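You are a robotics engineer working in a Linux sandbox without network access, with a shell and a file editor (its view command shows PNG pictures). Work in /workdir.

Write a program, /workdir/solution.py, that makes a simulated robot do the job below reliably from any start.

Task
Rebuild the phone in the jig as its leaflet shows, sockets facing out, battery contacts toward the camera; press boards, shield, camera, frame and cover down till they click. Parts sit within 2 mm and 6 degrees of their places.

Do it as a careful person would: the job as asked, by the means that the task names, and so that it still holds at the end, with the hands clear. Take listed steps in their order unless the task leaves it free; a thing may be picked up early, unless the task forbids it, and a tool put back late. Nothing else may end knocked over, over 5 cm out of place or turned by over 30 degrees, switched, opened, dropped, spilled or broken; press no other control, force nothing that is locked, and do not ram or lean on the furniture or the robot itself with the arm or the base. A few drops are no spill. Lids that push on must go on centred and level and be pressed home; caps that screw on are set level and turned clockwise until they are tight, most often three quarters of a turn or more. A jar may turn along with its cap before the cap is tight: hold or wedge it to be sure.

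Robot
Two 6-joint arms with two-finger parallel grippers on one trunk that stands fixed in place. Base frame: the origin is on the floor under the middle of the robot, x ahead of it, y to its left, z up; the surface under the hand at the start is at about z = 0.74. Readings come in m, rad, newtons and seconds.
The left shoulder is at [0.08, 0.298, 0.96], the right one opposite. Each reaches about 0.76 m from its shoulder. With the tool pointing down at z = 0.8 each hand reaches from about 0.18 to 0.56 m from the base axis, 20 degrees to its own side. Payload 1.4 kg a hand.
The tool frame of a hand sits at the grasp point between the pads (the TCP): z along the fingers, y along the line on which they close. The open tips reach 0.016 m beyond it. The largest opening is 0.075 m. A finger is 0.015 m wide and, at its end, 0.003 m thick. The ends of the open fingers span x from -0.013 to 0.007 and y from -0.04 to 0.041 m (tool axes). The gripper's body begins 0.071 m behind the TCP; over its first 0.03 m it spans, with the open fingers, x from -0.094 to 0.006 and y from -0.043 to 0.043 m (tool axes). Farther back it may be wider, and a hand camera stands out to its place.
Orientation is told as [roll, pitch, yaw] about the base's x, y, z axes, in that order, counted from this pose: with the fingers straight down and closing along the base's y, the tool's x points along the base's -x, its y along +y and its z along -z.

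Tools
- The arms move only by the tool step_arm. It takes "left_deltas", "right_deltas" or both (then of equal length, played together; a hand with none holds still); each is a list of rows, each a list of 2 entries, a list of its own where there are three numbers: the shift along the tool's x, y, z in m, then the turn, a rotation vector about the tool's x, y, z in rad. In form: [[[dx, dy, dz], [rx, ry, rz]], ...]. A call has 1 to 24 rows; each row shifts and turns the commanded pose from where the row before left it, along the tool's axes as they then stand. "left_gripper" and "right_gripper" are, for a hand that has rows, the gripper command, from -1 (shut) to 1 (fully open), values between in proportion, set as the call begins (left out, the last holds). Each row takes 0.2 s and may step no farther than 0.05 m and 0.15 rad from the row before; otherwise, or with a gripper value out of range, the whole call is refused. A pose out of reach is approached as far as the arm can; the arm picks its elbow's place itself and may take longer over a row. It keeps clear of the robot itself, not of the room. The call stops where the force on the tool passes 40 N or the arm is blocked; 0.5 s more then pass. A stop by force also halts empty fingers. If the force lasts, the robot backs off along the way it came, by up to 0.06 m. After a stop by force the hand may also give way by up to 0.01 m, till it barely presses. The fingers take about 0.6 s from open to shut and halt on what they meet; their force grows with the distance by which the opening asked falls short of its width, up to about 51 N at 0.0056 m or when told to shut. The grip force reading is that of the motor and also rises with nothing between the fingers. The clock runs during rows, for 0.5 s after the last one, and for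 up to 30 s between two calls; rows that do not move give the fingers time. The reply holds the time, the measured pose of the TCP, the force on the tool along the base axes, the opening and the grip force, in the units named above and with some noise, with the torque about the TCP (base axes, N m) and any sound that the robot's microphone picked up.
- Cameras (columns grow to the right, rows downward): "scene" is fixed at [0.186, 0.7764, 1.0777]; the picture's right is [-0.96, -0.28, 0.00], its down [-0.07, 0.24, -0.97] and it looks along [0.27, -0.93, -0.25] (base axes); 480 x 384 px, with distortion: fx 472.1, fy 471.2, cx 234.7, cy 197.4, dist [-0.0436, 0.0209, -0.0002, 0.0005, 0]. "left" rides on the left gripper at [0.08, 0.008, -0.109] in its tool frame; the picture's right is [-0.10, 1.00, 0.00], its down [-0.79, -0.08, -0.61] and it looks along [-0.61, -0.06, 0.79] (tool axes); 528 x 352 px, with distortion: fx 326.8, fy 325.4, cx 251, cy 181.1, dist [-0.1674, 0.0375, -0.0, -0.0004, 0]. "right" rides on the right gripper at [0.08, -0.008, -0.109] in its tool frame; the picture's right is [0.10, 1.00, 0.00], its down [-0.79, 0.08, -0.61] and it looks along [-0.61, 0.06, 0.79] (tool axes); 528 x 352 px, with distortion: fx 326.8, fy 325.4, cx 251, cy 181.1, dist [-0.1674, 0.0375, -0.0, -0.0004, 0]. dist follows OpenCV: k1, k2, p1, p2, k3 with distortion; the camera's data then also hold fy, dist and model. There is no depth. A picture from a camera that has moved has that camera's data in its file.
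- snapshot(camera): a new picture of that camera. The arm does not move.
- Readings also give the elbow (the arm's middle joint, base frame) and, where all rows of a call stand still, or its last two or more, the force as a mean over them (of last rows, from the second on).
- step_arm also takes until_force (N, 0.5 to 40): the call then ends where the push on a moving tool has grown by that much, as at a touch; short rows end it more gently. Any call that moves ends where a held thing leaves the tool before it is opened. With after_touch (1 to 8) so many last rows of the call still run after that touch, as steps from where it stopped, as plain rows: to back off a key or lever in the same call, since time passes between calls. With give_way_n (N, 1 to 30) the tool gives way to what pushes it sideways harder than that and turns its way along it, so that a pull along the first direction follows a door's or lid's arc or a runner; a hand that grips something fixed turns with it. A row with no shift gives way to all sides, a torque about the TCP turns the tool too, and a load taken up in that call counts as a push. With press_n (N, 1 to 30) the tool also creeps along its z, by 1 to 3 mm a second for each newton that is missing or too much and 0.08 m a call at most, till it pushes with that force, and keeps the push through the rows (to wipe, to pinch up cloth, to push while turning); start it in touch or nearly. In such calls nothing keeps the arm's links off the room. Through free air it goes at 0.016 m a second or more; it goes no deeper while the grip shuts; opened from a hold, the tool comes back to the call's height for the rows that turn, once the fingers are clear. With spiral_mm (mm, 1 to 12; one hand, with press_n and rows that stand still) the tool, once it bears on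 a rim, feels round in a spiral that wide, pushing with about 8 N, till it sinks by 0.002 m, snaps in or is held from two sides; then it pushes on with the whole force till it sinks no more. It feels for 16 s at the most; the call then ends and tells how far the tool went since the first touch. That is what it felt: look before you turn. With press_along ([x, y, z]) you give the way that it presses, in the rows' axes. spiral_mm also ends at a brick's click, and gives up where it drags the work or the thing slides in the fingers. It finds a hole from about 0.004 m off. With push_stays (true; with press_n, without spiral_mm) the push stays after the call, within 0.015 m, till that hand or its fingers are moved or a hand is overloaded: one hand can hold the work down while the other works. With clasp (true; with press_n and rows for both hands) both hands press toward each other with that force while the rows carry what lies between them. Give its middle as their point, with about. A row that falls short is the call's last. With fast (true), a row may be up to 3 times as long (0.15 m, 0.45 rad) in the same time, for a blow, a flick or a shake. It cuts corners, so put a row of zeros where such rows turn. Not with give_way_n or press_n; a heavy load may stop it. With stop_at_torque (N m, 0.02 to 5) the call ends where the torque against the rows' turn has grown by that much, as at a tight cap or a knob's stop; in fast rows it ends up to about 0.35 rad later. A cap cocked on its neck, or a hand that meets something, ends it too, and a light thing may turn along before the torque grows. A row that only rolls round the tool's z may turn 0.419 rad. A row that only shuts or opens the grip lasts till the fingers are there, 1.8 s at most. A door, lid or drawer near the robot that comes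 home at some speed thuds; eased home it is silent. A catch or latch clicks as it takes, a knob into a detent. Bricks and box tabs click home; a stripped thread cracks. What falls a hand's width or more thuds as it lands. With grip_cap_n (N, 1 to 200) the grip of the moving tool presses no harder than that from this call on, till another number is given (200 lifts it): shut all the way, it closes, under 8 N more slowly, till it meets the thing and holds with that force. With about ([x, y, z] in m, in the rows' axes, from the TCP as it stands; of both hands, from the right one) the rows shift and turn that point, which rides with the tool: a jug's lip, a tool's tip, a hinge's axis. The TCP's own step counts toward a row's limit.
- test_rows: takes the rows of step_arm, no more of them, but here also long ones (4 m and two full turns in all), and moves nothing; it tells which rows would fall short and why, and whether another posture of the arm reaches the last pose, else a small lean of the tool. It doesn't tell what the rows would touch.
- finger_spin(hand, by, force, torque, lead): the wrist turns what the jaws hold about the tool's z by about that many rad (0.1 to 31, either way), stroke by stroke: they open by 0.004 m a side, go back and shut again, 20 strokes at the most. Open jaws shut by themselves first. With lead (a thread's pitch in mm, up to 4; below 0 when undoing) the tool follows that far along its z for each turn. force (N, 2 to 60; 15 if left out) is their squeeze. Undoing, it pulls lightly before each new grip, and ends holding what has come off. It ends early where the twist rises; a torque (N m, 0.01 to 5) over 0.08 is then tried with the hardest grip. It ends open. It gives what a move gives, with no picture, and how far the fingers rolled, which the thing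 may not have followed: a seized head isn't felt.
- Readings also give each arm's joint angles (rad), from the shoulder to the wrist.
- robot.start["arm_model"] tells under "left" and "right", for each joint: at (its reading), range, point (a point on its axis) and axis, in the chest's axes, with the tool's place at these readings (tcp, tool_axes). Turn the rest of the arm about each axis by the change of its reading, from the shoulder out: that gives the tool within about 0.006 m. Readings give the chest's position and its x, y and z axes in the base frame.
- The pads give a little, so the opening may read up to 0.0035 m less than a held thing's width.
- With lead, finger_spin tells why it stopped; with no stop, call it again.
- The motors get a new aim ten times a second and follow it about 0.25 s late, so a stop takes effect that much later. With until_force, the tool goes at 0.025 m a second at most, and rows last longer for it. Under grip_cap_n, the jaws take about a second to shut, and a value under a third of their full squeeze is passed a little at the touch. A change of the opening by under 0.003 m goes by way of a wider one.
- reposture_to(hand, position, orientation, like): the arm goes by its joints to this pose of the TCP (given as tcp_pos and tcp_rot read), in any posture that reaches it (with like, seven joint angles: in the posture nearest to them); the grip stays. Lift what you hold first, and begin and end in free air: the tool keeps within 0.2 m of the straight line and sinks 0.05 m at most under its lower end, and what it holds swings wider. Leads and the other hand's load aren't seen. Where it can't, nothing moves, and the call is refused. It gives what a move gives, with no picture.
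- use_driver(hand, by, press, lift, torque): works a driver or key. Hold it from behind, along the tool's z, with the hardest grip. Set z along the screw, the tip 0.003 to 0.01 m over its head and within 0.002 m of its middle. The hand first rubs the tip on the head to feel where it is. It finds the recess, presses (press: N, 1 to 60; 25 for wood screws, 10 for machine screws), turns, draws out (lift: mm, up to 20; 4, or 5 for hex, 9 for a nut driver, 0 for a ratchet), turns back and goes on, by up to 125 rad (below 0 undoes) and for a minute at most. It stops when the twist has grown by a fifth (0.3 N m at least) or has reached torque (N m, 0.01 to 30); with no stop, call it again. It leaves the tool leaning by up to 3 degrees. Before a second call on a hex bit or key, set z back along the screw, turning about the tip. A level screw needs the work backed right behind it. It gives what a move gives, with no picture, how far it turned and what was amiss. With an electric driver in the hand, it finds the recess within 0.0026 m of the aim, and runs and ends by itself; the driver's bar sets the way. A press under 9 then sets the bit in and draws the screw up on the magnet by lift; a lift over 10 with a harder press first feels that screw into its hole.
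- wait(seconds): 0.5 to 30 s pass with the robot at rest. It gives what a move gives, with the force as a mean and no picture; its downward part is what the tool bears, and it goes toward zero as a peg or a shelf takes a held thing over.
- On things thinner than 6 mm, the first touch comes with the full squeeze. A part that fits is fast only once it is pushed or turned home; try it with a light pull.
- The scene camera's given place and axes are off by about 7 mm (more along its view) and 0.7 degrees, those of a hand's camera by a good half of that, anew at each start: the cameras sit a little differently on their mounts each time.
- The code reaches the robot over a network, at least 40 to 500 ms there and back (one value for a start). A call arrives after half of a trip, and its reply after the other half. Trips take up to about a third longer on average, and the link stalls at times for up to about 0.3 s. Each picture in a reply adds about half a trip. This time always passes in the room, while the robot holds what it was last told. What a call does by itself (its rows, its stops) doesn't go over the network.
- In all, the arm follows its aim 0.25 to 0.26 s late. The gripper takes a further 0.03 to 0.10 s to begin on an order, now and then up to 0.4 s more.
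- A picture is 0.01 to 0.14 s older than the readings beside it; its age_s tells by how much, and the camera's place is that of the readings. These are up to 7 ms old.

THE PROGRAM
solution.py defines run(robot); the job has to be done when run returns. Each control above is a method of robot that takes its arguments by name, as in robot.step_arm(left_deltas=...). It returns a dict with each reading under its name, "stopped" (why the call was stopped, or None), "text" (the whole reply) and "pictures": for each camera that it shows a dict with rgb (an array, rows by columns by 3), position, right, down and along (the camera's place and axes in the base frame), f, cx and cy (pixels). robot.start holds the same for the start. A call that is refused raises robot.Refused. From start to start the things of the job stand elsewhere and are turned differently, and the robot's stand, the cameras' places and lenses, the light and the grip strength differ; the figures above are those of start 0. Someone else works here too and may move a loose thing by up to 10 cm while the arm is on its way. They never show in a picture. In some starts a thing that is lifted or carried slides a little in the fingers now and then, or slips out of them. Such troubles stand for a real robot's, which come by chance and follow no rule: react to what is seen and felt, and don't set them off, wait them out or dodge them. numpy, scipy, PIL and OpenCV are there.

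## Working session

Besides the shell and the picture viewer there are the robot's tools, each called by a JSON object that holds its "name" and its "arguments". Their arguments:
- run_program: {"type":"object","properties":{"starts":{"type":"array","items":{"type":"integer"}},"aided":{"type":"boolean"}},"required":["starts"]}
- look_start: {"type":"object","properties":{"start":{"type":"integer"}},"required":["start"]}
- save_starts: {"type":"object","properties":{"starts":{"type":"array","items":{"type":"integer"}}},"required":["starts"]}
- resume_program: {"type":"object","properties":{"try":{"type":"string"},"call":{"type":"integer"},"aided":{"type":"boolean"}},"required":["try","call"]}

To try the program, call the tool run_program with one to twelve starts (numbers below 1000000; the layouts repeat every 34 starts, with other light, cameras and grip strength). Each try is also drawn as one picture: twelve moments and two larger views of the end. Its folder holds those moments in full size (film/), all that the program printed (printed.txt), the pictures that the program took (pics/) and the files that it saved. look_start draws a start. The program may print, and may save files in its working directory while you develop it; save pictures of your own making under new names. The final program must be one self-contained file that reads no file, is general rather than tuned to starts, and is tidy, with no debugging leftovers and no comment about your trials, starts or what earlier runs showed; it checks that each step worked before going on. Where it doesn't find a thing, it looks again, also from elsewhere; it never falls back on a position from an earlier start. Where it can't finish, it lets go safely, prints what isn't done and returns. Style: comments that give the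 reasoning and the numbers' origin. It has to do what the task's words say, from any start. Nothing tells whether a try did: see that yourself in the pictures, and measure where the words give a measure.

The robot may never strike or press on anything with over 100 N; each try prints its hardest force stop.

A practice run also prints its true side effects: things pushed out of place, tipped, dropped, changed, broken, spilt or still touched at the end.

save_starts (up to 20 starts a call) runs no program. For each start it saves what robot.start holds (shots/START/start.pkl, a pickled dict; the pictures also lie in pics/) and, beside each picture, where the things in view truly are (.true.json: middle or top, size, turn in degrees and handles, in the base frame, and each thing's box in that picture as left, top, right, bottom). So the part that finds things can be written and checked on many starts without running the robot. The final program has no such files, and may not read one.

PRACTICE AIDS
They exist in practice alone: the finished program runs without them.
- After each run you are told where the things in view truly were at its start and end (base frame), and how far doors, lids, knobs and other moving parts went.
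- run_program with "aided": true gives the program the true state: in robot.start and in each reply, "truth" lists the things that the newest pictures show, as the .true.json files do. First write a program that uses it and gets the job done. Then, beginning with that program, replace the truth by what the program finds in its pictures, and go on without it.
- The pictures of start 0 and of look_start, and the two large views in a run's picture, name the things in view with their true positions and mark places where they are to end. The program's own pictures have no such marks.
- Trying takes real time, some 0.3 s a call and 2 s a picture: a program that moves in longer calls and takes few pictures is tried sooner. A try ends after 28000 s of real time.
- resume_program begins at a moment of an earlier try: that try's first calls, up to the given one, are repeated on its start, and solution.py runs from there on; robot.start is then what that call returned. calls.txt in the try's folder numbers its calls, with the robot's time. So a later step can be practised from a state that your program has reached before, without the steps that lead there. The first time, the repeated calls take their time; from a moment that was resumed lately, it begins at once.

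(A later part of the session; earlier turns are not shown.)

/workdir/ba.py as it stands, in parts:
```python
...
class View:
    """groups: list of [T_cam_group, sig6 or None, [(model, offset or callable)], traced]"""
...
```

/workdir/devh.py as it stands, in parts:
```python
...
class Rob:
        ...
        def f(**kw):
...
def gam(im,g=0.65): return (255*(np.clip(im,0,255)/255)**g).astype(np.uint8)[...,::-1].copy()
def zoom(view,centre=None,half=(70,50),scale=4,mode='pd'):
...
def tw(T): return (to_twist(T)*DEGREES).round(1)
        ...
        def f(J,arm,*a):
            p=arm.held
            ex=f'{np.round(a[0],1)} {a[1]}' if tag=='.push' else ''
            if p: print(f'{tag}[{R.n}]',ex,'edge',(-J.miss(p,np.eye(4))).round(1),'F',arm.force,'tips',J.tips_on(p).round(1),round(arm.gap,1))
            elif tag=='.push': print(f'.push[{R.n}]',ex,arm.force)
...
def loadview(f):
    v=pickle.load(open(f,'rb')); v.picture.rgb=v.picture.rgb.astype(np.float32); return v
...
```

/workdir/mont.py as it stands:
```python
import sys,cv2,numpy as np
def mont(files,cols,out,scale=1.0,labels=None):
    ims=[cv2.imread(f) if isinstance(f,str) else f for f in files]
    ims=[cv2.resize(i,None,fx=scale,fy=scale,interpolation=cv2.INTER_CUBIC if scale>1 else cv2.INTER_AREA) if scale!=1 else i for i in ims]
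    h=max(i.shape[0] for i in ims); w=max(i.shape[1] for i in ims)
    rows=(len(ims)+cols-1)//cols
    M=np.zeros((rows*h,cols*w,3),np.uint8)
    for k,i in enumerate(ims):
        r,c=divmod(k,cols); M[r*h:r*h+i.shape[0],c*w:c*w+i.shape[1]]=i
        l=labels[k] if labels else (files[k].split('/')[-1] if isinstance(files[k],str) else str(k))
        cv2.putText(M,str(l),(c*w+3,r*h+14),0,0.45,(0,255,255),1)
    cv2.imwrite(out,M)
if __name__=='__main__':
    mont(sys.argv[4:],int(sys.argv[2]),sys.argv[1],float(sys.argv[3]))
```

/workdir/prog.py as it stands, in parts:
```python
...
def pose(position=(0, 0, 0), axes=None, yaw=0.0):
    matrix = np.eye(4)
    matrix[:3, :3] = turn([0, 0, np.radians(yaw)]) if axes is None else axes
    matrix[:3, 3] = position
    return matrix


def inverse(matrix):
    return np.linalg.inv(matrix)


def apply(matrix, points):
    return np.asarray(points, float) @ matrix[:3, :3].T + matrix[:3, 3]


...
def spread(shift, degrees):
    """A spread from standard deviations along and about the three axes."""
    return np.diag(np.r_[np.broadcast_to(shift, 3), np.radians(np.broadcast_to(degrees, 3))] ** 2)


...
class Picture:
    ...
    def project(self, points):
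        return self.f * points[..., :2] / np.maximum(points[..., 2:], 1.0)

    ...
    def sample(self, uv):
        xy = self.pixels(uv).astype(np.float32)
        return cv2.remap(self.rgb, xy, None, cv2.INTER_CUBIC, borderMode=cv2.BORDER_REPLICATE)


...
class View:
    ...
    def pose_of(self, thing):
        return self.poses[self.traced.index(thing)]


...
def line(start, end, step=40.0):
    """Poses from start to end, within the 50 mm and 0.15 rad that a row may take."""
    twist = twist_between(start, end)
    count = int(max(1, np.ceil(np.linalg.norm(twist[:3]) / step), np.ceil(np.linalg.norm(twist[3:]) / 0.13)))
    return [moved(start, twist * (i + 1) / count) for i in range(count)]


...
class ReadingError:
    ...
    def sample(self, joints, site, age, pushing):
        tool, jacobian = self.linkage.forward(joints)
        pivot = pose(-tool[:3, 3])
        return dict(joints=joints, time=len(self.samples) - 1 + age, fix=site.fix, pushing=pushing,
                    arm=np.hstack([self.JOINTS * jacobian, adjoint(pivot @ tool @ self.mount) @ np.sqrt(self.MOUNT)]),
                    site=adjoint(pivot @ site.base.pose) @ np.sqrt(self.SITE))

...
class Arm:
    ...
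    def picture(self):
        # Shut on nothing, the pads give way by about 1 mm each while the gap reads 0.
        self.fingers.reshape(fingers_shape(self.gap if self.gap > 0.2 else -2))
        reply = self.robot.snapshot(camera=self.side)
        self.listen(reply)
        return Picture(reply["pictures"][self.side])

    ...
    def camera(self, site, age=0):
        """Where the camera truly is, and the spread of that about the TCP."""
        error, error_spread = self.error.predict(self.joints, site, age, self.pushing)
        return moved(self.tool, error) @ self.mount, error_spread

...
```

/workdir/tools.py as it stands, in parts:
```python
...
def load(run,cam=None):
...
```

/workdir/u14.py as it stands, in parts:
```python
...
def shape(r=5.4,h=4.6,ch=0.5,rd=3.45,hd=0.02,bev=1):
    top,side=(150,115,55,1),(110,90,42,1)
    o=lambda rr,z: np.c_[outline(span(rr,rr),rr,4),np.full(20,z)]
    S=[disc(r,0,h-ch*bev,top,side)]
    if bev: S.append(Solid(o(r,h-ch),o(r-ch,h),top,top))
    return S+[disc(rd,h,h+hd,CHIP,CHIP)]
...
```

View /workdir/v/m.png

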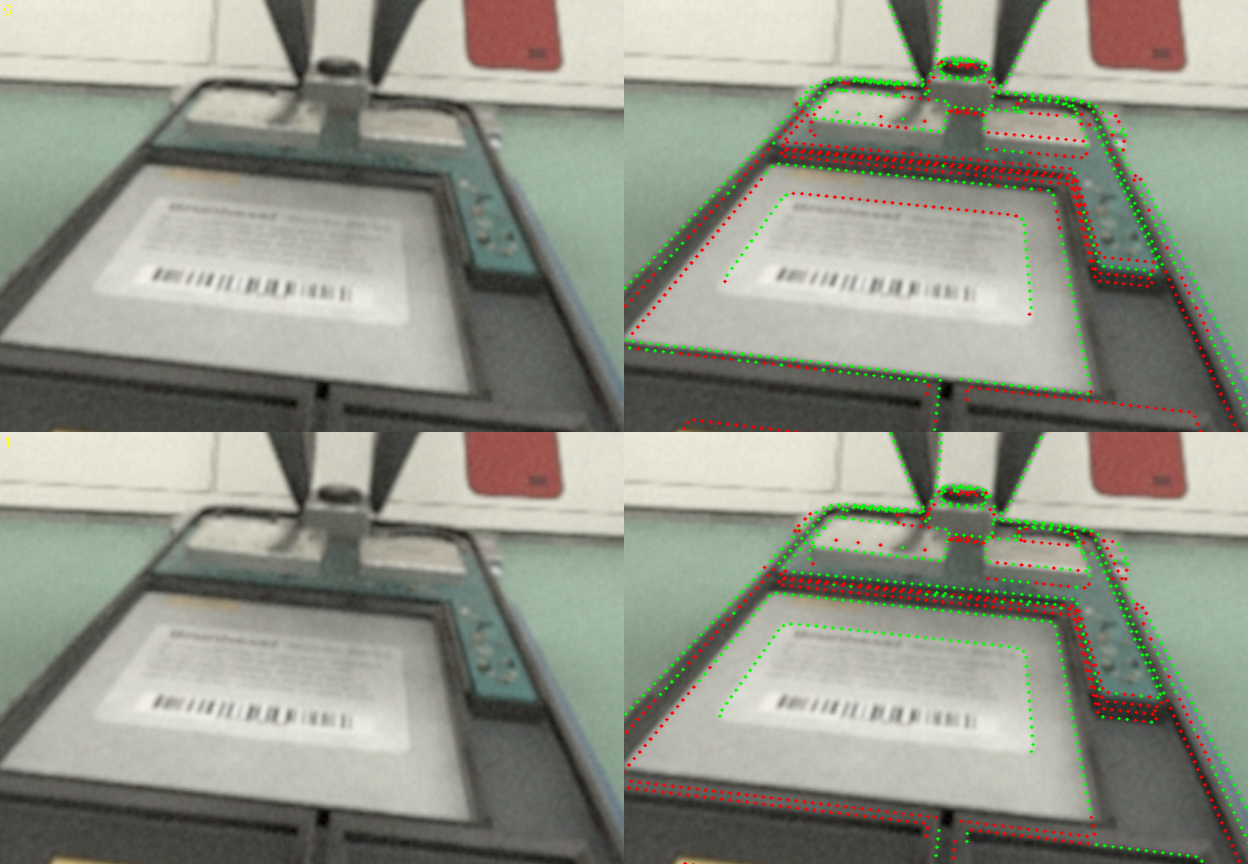

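```bash
cd /workdir; cat > u18.py <<'E'
import sys,glob
from devh import *
from mont import mont
ims=[]
for k in (162,):
    v=loadview(glob.glob(f'runs/038*/z/{k:03d}.pkl')[0])
    for t,at in zip(v.traced,v.poses): t.pose=at
    ch=[t for t in v.traced if t.name=='chassis'][0]; cam=v.traced[-1]
    piv=(v.camera@cam.pose)[:3,3]
    c=pose(ch.pose[:3,:3]@[0,3,0])@v.camera
    w=View(v.picture,c,piv,spread(1,0.5),v.traced)
    print(tw(inverse(w.pose_of(ch))@w.camera))
    for pt in ([5,-40,3],[15,0,3]):
        a=zoom(w,apply(inverse(w.camera)@w.pose_of(ch),pt),(100,45),6.4,'pr')
        ims+= [a[:,:a.shape[1]//2],a[:,a.shape[1]//2:]]
mont(ims,1,'v/m.png',0.7)
E
python3 u18.py; cat ba.py | head -60
```

```text
[  3.9 -98.2  43.9  -9.3 133.7 118.5]
"""multi-view calibration of parametric models"""
from tools import *
import os, functools
import vis
class Par:
    def __init__(s,file):
        s.file=file; s.v=json.load(open(file)) if os.path.exists(file) else {}; s.init={}; s.sig={}; s.used=None
    def __call__(s,name,val,sig=1.0):
        s.init[name]=val; s.sig[name]=sig
        if sig==0: s.v[name]=val; return val
        if s.used is not None: s.used.add(name)
        return s.v.setdefault(name,val)
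    def save(s): json.dump(s.v,open(s.file,'w'),indent=0)
    def show(s,pre=''): print(' '.join(f'{k}={v:.2f}' for k,v in s.v.items() if k.startswith(pre) and k in s.init and s.sig[k]))
class View:
    """groups: list of [T_cam_group, sig6 or None, [(model, offset or callable)], traced]"""
    def __init__(s,P,groups): s.P=P; s.groups=groups; s.T0=[g[0].copy() for g in groups]
    def placed(s,B):
        pl=[];gi=[];tr=[]
        for k,g in enumerate(s.groups):
            for n,off in g[2]:
                if g[3]: tr.append(len(pl))
                pl.append((B[n],g[0]@off)); gi.append(k)
        return pl,gi,tr
def bodies(models,par,names):
    return {n:Body(n,models[n](par)) for n in names}
def bundle(views,models,par,reaches=(4,3,3),free=True,quiet=False,scale=0.7):
    names=sorted({n for v in views for g in v.groups for n,_ in g[2]})
    for R in reaches:
        B={};D={}; allp=[]
        for n in names:
            par.used=set(); B[n]=Body(n,models[n](par)); used=sorted(par.used); par.used=None; D[n]={}
            if free:
              for k in used:
                if callable(free) and not free(k): continue
                par.v[k]+=0.01; e=np.concatenate([s.edges for s in models[n](par)]); par.v[k]-=0.01
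                if e.shape!=B[n].edges.shape: continue
                D[n][k]=(e-B[n].edges)/0.01
                if k not in allp: allp.append(k)
        npar=len(allp); idx={k:i for i,k in enumerate(allp)}
        data=[]
        for v in views:
            pl,gi,tr=v.placed(B); E=Edges(v.P,pl,tr,R,spacing=3.0)
            if len(E.uv)<5: data.append(None); continue
            pk,w=E.peaks(); w=w*E.weight[:,None]
            g=jac(v.P,E.points,E.normal); Jp=np.zeros((len(g),npar)); Jv=np.zeros((len(g),6*len(v.groups)))
            for b in tr:
                m=E.body==b; body,at=pl[b]; gl=g[m]@at[:3,:3]; a=E.along[m,None]
                for k,d in D[body.name].items():
                    Jp[m,idx[k]]=((d[E.edge[m],0]*(1-a)+d[E.edge[m],1]*a)*gl).sum(1)
                T=v.groups[gi[b]][0]; loc=apply(inverse(T),E.points[m]); gl=g[m]@T[:3,:3]
                Jv[m,6*gi[b]:6*gi[b]+6]=np.c_[gl,np.cross(loc,gl)]
            W=np.concatenate([1/np.array(gr[1] if gr[1] is not None else [1e-4]*6)**2 for gr in v.groups])
            e=np.concatenate([to_twist(inverse(T0)@gr[0]) for T0,gr in zip(v.T0,v.groups)])
            data.append([pk,w,Jp,Jv,W,e,np.zeros(len(W)),E.weight.sum()])
        xp=np.zeros(npar); Wp=np.array([1/par.sig[k]**2 for k in allp]); ep=np.array([par.v[k]-par.init[k] for k in allp])
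        for s in np.linspace(R*0.6,scale,6):
            H=np.diag(Wp); b=-Wp*ep; keep=[]
            for d in data:
                if d is None: keep.append(None); continue
```

View /workdir/v/m.png

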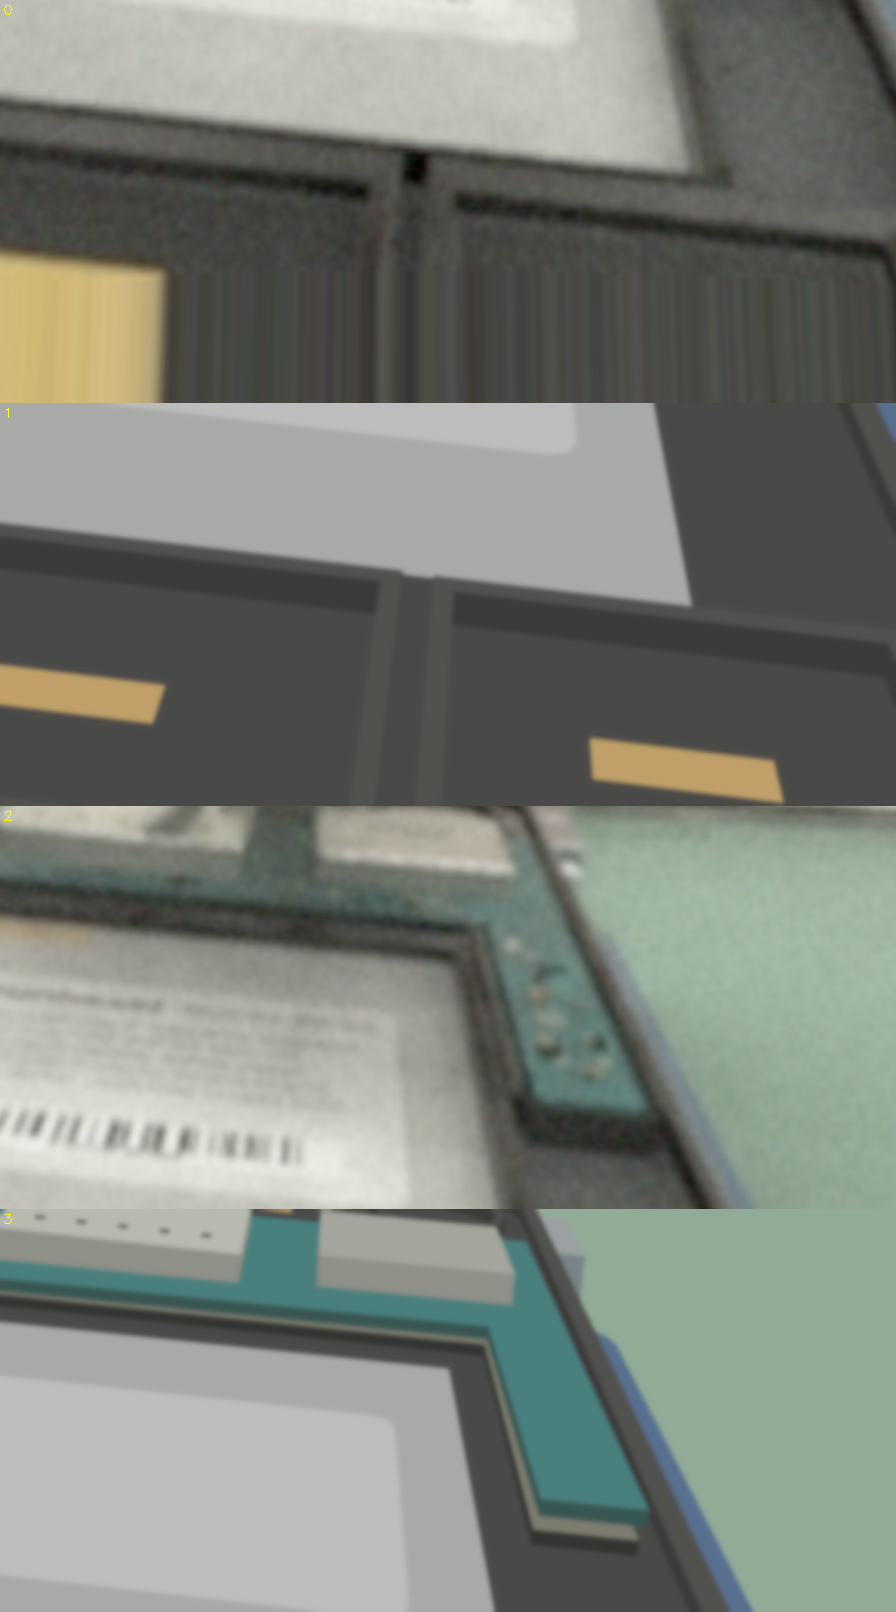

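```bash
cd /workdir; ls runs | tail -8; for r in 034 035 036 037 038; do echo $r $(ls runs/$r*/z 2>/dev/null | wc -l); grep -h -A1 'INSPECT.*\(logic\|shield\)' runs/$r*/printed.txt | cut -c1-130; done; grep -h '^ look.*jig' runs/038*/printed.txt | awk '{print $1}' | tr -d 'look[]' | tr '\n' ' '
```

```text
031_start34
032_start34
033_start34
034_start35
035_start34
036_start34
037_start34
038_start47
034 148
INSPECT[34] logic board [ 0.3  0.1  0.3  0.  -0.1  0.4] sd [0.1 0.2 0.2 0.2 0.2 0.2] True 0
   TRUTH[34] logic board xy [-0.  0.] yaw 0.0 tilt 0 [0.768, 0.772] chassis [0.523, -0.002, 0.767] -90.0
--
INSPECT[83] shield [-0.   0.   0.2  1.1 -0.6 -0.7] sd [0.2 0.3 0.3 0.6 0.7 0.7] True 0
   TRUTH[83] shield xy [ 0.  -0.6] yaw 0.0 tilt 0 [0.77, 0.773] chassis [0.523, -0.002, 0.767] -90.0
035 24
036 36
037 34
038 199
INSPECT[41] logic board [ 0.3  0.4  0.3 -0.7 -0.2  0.2] sd [0.1 0.3 0.2 0.2 0.2 0.3] True 0
   TRUTH[41] logic board xy [-0.  0.] yaw 0.0 tilt 0 [0.768, 0.772] chassis [0.573, -0.052, 0.767] -90.0
--
INSPECT[107] shield [-0.4  0.1  0.2  1.5  0.6 -0.1] sd [0.2 0.4 0.3 0.7 0.9 0.9] True 0
   TRUTH[107] shield xy [0.  0.4] yaw 0.0 tilt 0 [0.77, 0.773] chassis [0.573, -0.052, 0.767] -90.0
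23 26 30 39 41 87 90 94 100 105 107 122 127 132 138 144 150 156 162 168 174 180 185 191 197 203 207 213 217 222 229 235 241 243 244 245 251 257 263 269 275 281 287 293 299 303 308 318 325 331 337 343 349 355 361 367 372 374 433 437 443 449 455 461 467 472 474 501 507 510 513 519 525 531 536 538 555 558 561 567 573 575 606 610 613 616 622 627 629 644 650 658 663 670 677 685 693 701 707 709 723 728 731 737 743 749 755 759 765 771 777 783 789 795 801 807 810 814 820 825 831 834 840 846 852 857 859 860 861 862 863 866 867 868 872 884 894 900 906 912 918 924 930 936 942 948 953 959 965 969 975 
```

```bash
cd /workdir; cat > u19.py <<'E'
import sys,glob
from devh import *
from mont import mont
ims=[]
for r,k in [('038',30),('038',39),('034',25),('034',34),('034',83),('038',374)]:
    fs=sorted(glob.glob(f'runs/{r}*/z/*.pkl'),key=lambda f:abs(int(f[-7:-4])-k))
    v=loadview(fs[0]); print(fs[0],[t.name for t in v.traced])
    ims.append(gam(v.picture.rgb,0.55))
mont(ims,2,'v/m.png',1.4)
E
python3 u19.py
```

```text
runs/038_start47/z/030.pkl ['jig', 'chassis', 'fingers', 'logic board']
runs/038_start47/z/039.pkl ['jig', 'chassis', 'logic board', 'fingers']
runs/034_start35/z/026.pkl ['jig', 'chassis', 'fingers', 'logic board']
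runs/034_start35/z/034.pkl ['jig', 'chassis', 'logic board', 'fingers']
runs/034_start35/z/083.pkl ['jig', 'chassis', 'shield', 'fingers']
runs/038_start47/z/374.pkl ['jig', 'chassis', 'camera', 'fingers']
```

View /workdir/v/m.png

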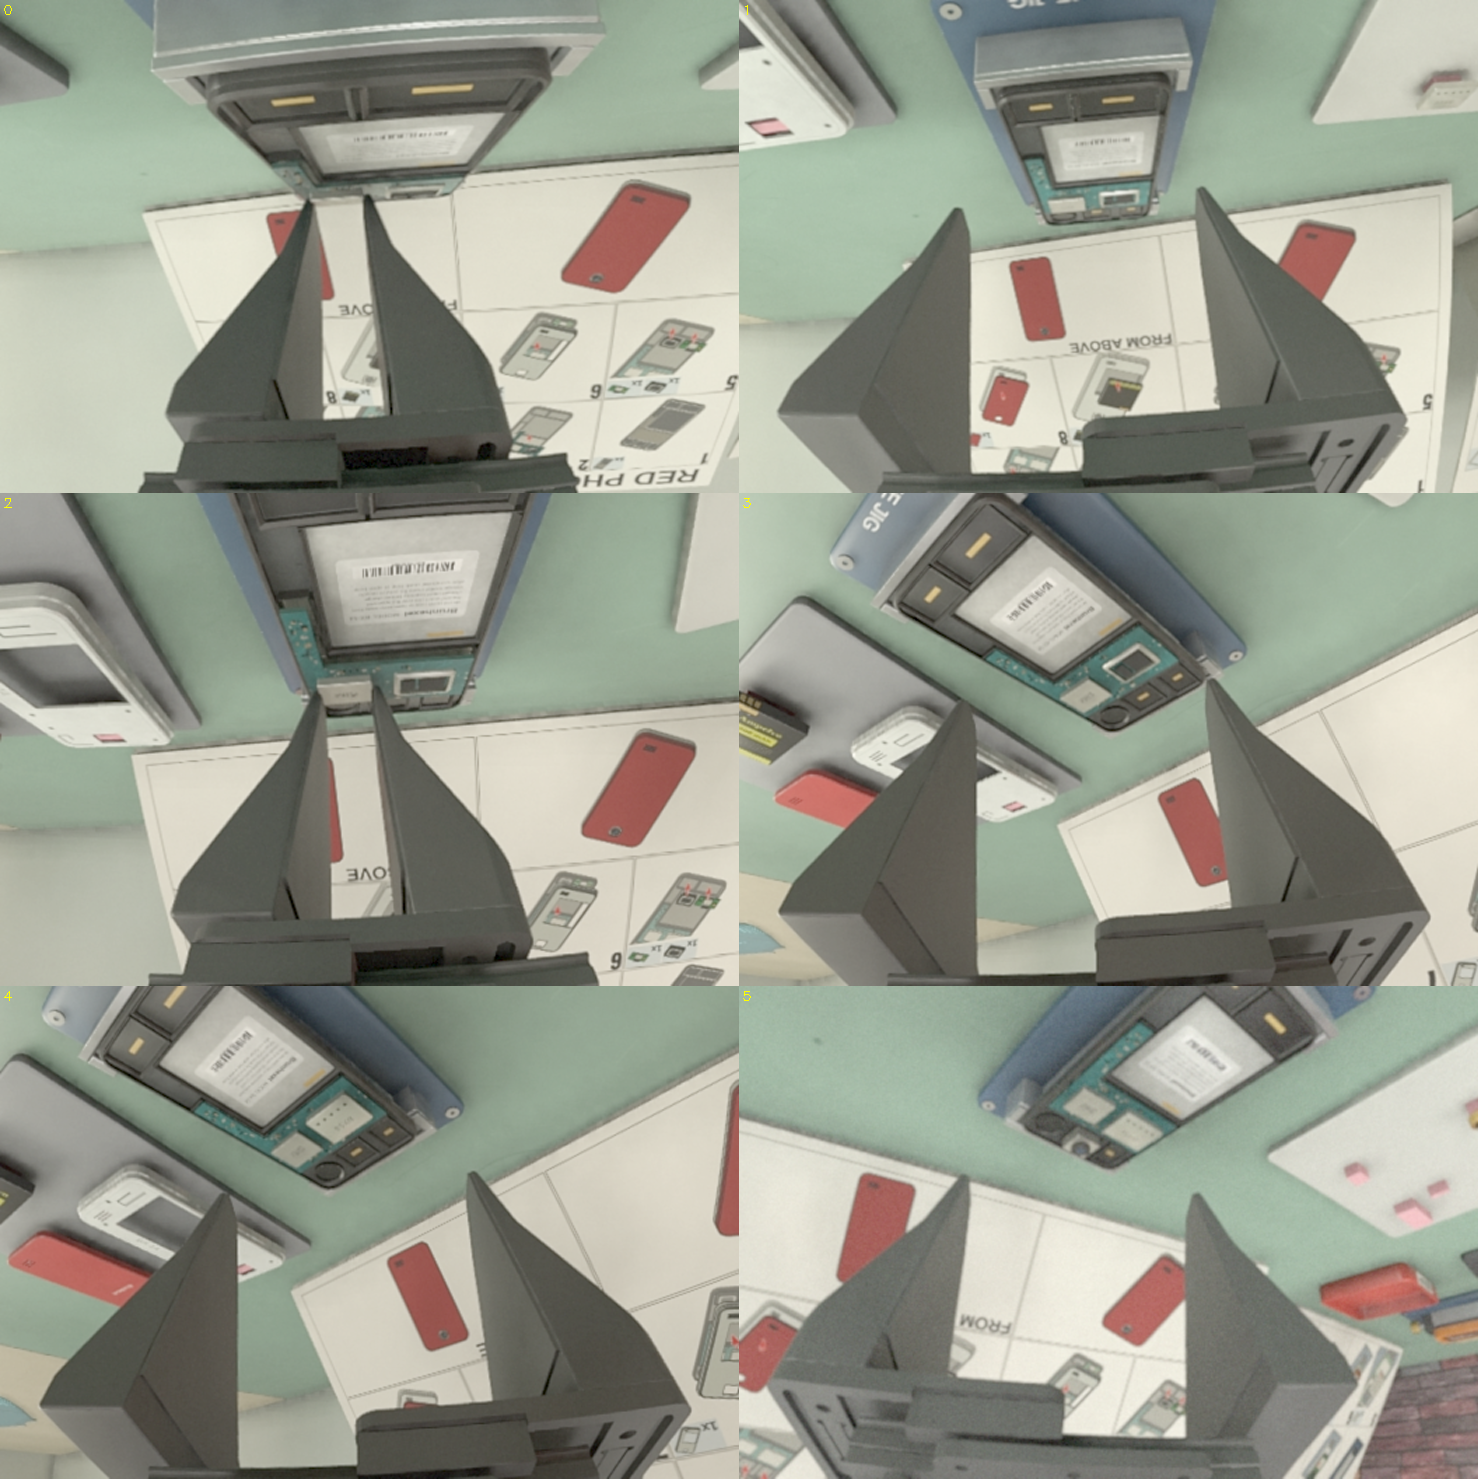

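```bash
cd /workdir; cat > u19.py <<'E'
import sys,glob
from devh import *
from mont import mont
def rect(v,lim,z,sc):
    ch=[at for t,at in v.placed if t.name=='chassis'][0]
    X,Y=np.meshgrid(np.arange(lim[0],lim[1],1/sc),np.arange(lim[3],lim[2],-1/sc))
    im=gam(v.picture.sample(v.picture.project(apply(ch,np.stack([X,Y,X*0+z],-1))))*1.6,0.6)
    for x in range(int(lim[0])//5*5+5,int(lim[1]),5): cv2.line(im,(int((x-lim[0])*sc),0),(int((x-lim[0])*sc),8),(0,255,255)); cv2.putText(im,str(x),(int((x-lim[0])*sc)-8,20),0,0.35,(0,255,255))
    for y in range(int(lim[2])//5*5+5,int(lim[3]),5): cv2.line(im,(0,int((lim[3]-y)*sc)),(8,int((lim[3]-y)*sc)),(0,255,255)); cv2.putText(im,str(y),(10,int((lim[3]-y)*sc)+4),0,0.35,(0,255,255))
    print(apply(inverse(ch),[0,0,0]).round())
    return im
if __name__=='__main__':
  ims=[]
  for r,k in [('034',22),('038',26),('038',94)]:
    fs=sorted(glob.glob(f'runs/{r}*/z/*.pkl'),key=lambda f:abs(int(f[-7:-4])-k))
    v=loadview(fs[0]); print(fs[0],[t.name for t in v.traced])
    ims.append(rect(v,(-33,33,-64,60),3.1,8))
  mont(ims,3,'v/m.png',1)
E
python3 u19.py
```

```text
runs/034_start35/z/021.pkl ['jig', 'chassis', 'fingers', 'logic board']
[   4. -103.   75.]
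runs/038_start47/z/026.pkl ['jig', 'chassis', 'fingers', 'logic board']
[   1. -121.   41.]
runs/038_start47/z/094.pkl ['jig', 'chassis', 'fingers', 'shield']
[  -6. -123.   49.]
```

View /workdir/v/m.png

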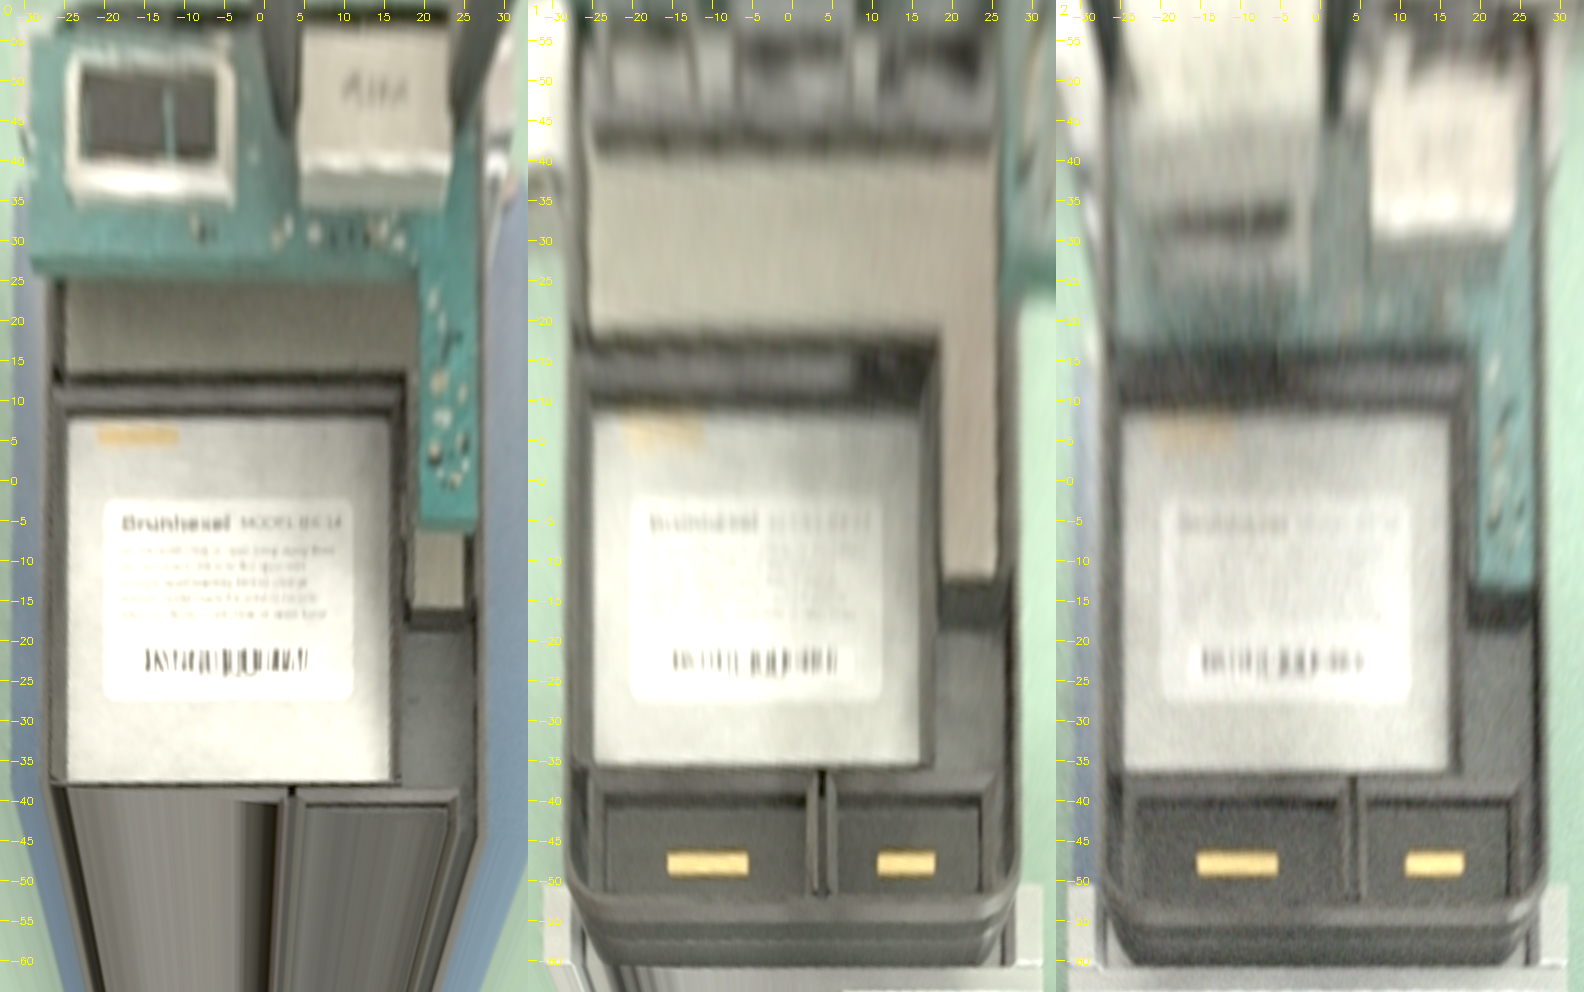

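```bash
cd /workdir; python3 - <<'E'
import json
d=json.load(open('shots/0/pics/000_left.true.json')) if False else None
import glob
for f in glob.glob('shots/0/**/*.true.json',recursive=True):
    t=json.load(open(f))
    for x in (t if isinstance(t,list) else t.get('things',[])):
        print({k:v for k,v in x.items() if k not in('box',)})
    break
E
for r in runs/02[5-9]* runs/03*; do echo $r $(ls $r/z 2>/dev/null | wc -l) $(grep -h '=====' $r/printed.txt | tr -d '=' | tr '\n' ' '); done; tail -30 runs/034*/reply.txt 2>/dev/null; ls runs/034*
```

```text
{'name': 'blue earphone socket', 'centre': [0.48, 0.293, 0.756], 'size': [0.009, 0.014, 0.005], 'yaw': -121.0, 'tilt': 0, 'foot_top_z': [0.754, 0.759]}
{'name': 'round gold buzzer motor', 'centre': [0.431, 0.211, 0.756], 'size': [0.011, 0.011, 0.005], 'yaw': -121.0, 'tilt': 0, 'foot_top_z': [0.754, 0.759]}
{'name': 'black ringer speaker', 'centre': [0.4, 0.25, 0.756], 'size': [0.017, 0.012, 0.005], 'yaw': -121.0, 'tilt': 0, 'foot_top_z': [0.754, 0.759]}
{'name': 'slim black battery', 'centre': [0.437, -0.091, 0.757], 'size': [0.04, 0.046, 0.006], 'yaw': -30.0, 'tilt': 0, 'foot_top_z': [0.754, 0.76]}
{'name': 'teal logic board', 'centre': [0.521, 0.257, 0.756], 'size': [0.049, 0.054, 0.004], 'yaw': -121.0, 'tilt': 0, 'foot_top_z': [0.754, 0.758]}
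{'name': 'silver shield cover', 'centre': [0.494, 0.18, 0.753], 'size': [0.02, 0.016, 0.003], 'yaw': -121.0, 'tilt': 0, 'foot_top_z': [0.752, 0.755]}
{'name': 'square camera module', 'centre': [0.455, 0.252, 0.758], 'size': [0.012, 0.012, 0.008], 'yaw': -121.0, 'tilt': 0, 'foot_top_z': [0.754, 0.762]}
{'name': 'green port board', 'centre': [0.433, 0.305, 0.756], 'size': [0.024, 0.012, 0.005], 'yaw': -121.0, 'tilt': 0, 'foot_top_z': [0.754, 0.759]}
{'name': 'white middle frame', 'centre': [0.549, -0.102, 0.755], 'size': [0.059, 0.119, 0.008], 'yaw': -120.0, 'tilt': 0, 'foot_top_z': [0.751, 0.759]}
{'name': 'red back cover', 'centre': [0.502, -0.181, 0.755], 'size': [0.059, 0.119, 0.005], 'yaw': -120.0, 'tilt': 0, 'foot_top_z': [0.752, 0.757]}
{'name': 'white parts board', 'centre': [0.463, 0.238, 0.747], 'size': [0.17, 0.17, 0.014], 'yaw': -121.0, 'tilt': 0, 'foot_top_z': [0.74, 0.754]}
{'name': 'cracked display', 'centre': [0.453, 0.453, 0.756], 'size': [0.034, 0.042, 0.004], 'yaw': -90.0, 'tilt': 0, 'foot_top_z': [0.754, 0.758]}
{'name': 'black spares board', 'centre': [0.453, 0.453, 0.747], 'size': [0.08, 0.08, 0.014], 'yaw': -90.0, 'tilt': 0, 'foot_top_z': [0.74, 0.754]}
{'name': 'grey parts board', 'centre': [0.503, -0.129, 0.749], 'size': [0.17, 0.2, 0.018], 'yaw': -120.0, 'tilt': 0, 'foot_top_z': [0.74, 0.758]}
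{'name': 'stripped grey chassis', 'centre': [0.523, 0.048, 0.767], 'size': [0.055, 0.115, 0.006], 'yaw': -90.0, 'tilt': 0, 'foot_top_z': [0.764, 0.77]}
{'name': 'red scrap tray', 'centre': [0.578, 0.438, 0.75], 'size': [0.11, 0.09, 0.02], 'yaw': -90.0, 'tilt': 0, 'foot_top_z': [0.74, 0.76]}
runs/025_start41 155 logic board shield camera buzzer earphone socket port board speaker frame battery cover
runs/026_start41 0
runs/027_start41 0
runs/028_start42 0
runs/028_start43 0
runs/029_start43 0
runs/030_start34 89 camera buzzer
runs/031_start34 10 buzzer
runs/032_start34 6 buzzer
runs/033_start34 40 buzzer earphone socket
runs/034_start35 148 logic board shield camera buzzer earphone socket port board speaker frame battery cover
runs/035_start34 24
runs/036_start34 36
runs/037_start34 34 speaker
runs/038_start47 199 logic board shield camera buzzer earphone socket port board speaker frame battery
calls.txt
ck_100.pkl
ck_124.pkl
ck_140.pkl
ck_16.pkl
ck_212.pkl
ck_226.pkl
ck_255.pkl
ck_271.pkl
ck_3.pkl
ck_302.pkl
ck_314.pkl
ck_34.pkl
ck_360.pkl
ck_398.pkl
ck_510.pkl
ck_565.pkl
ck_585.pkl
ck_61.pkl
ck_622.pkl
ck_656.pkl
ck_83.pkl
film
film.png
pics
printed.txt
solution.py
z
```

```bash
cd /workdir; cat > u20.py <<'E'
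import sys,glob
from devh import *
from mont import mont
def zz(r,k,pt,half,sc,mode='pr',name='chassis',gain=1.6):
    fs=sorted(glob.glob(f'runs/{r}*/z/*.pkl'),key=lambda f:abs(int(f[-7:-4])-k))
    v=loadview(fs[0]); v.picture.rgb=v.picture.rgb*gain
    ch=[at for t,at in v.placed if t.name.startswith(name)][0]; print(fs[0],apply(inverse(ch),[0,0,0]).round())
    return zoom(v,apply(ch,pt),half,sc,mode)
if __name__=='__main__':
  ims=[zz('038',30,[18,-52,3],(75,50),5),zz('038',30,[-18,-52,3],(75,50),5),zz('038',561,[-15,-50,3],(75,50),5)]
  mont(ims,1,'v/m.png',1)
E
python3 u20.py
```

```text
runs/038_start47/z/030.pkl [   2. -121.   33.]
runs/038_start47/z/030.pkl [   2. -121.   33.]
runs/038_start47/z/561.pkl [ -16. -178.   73.]
```

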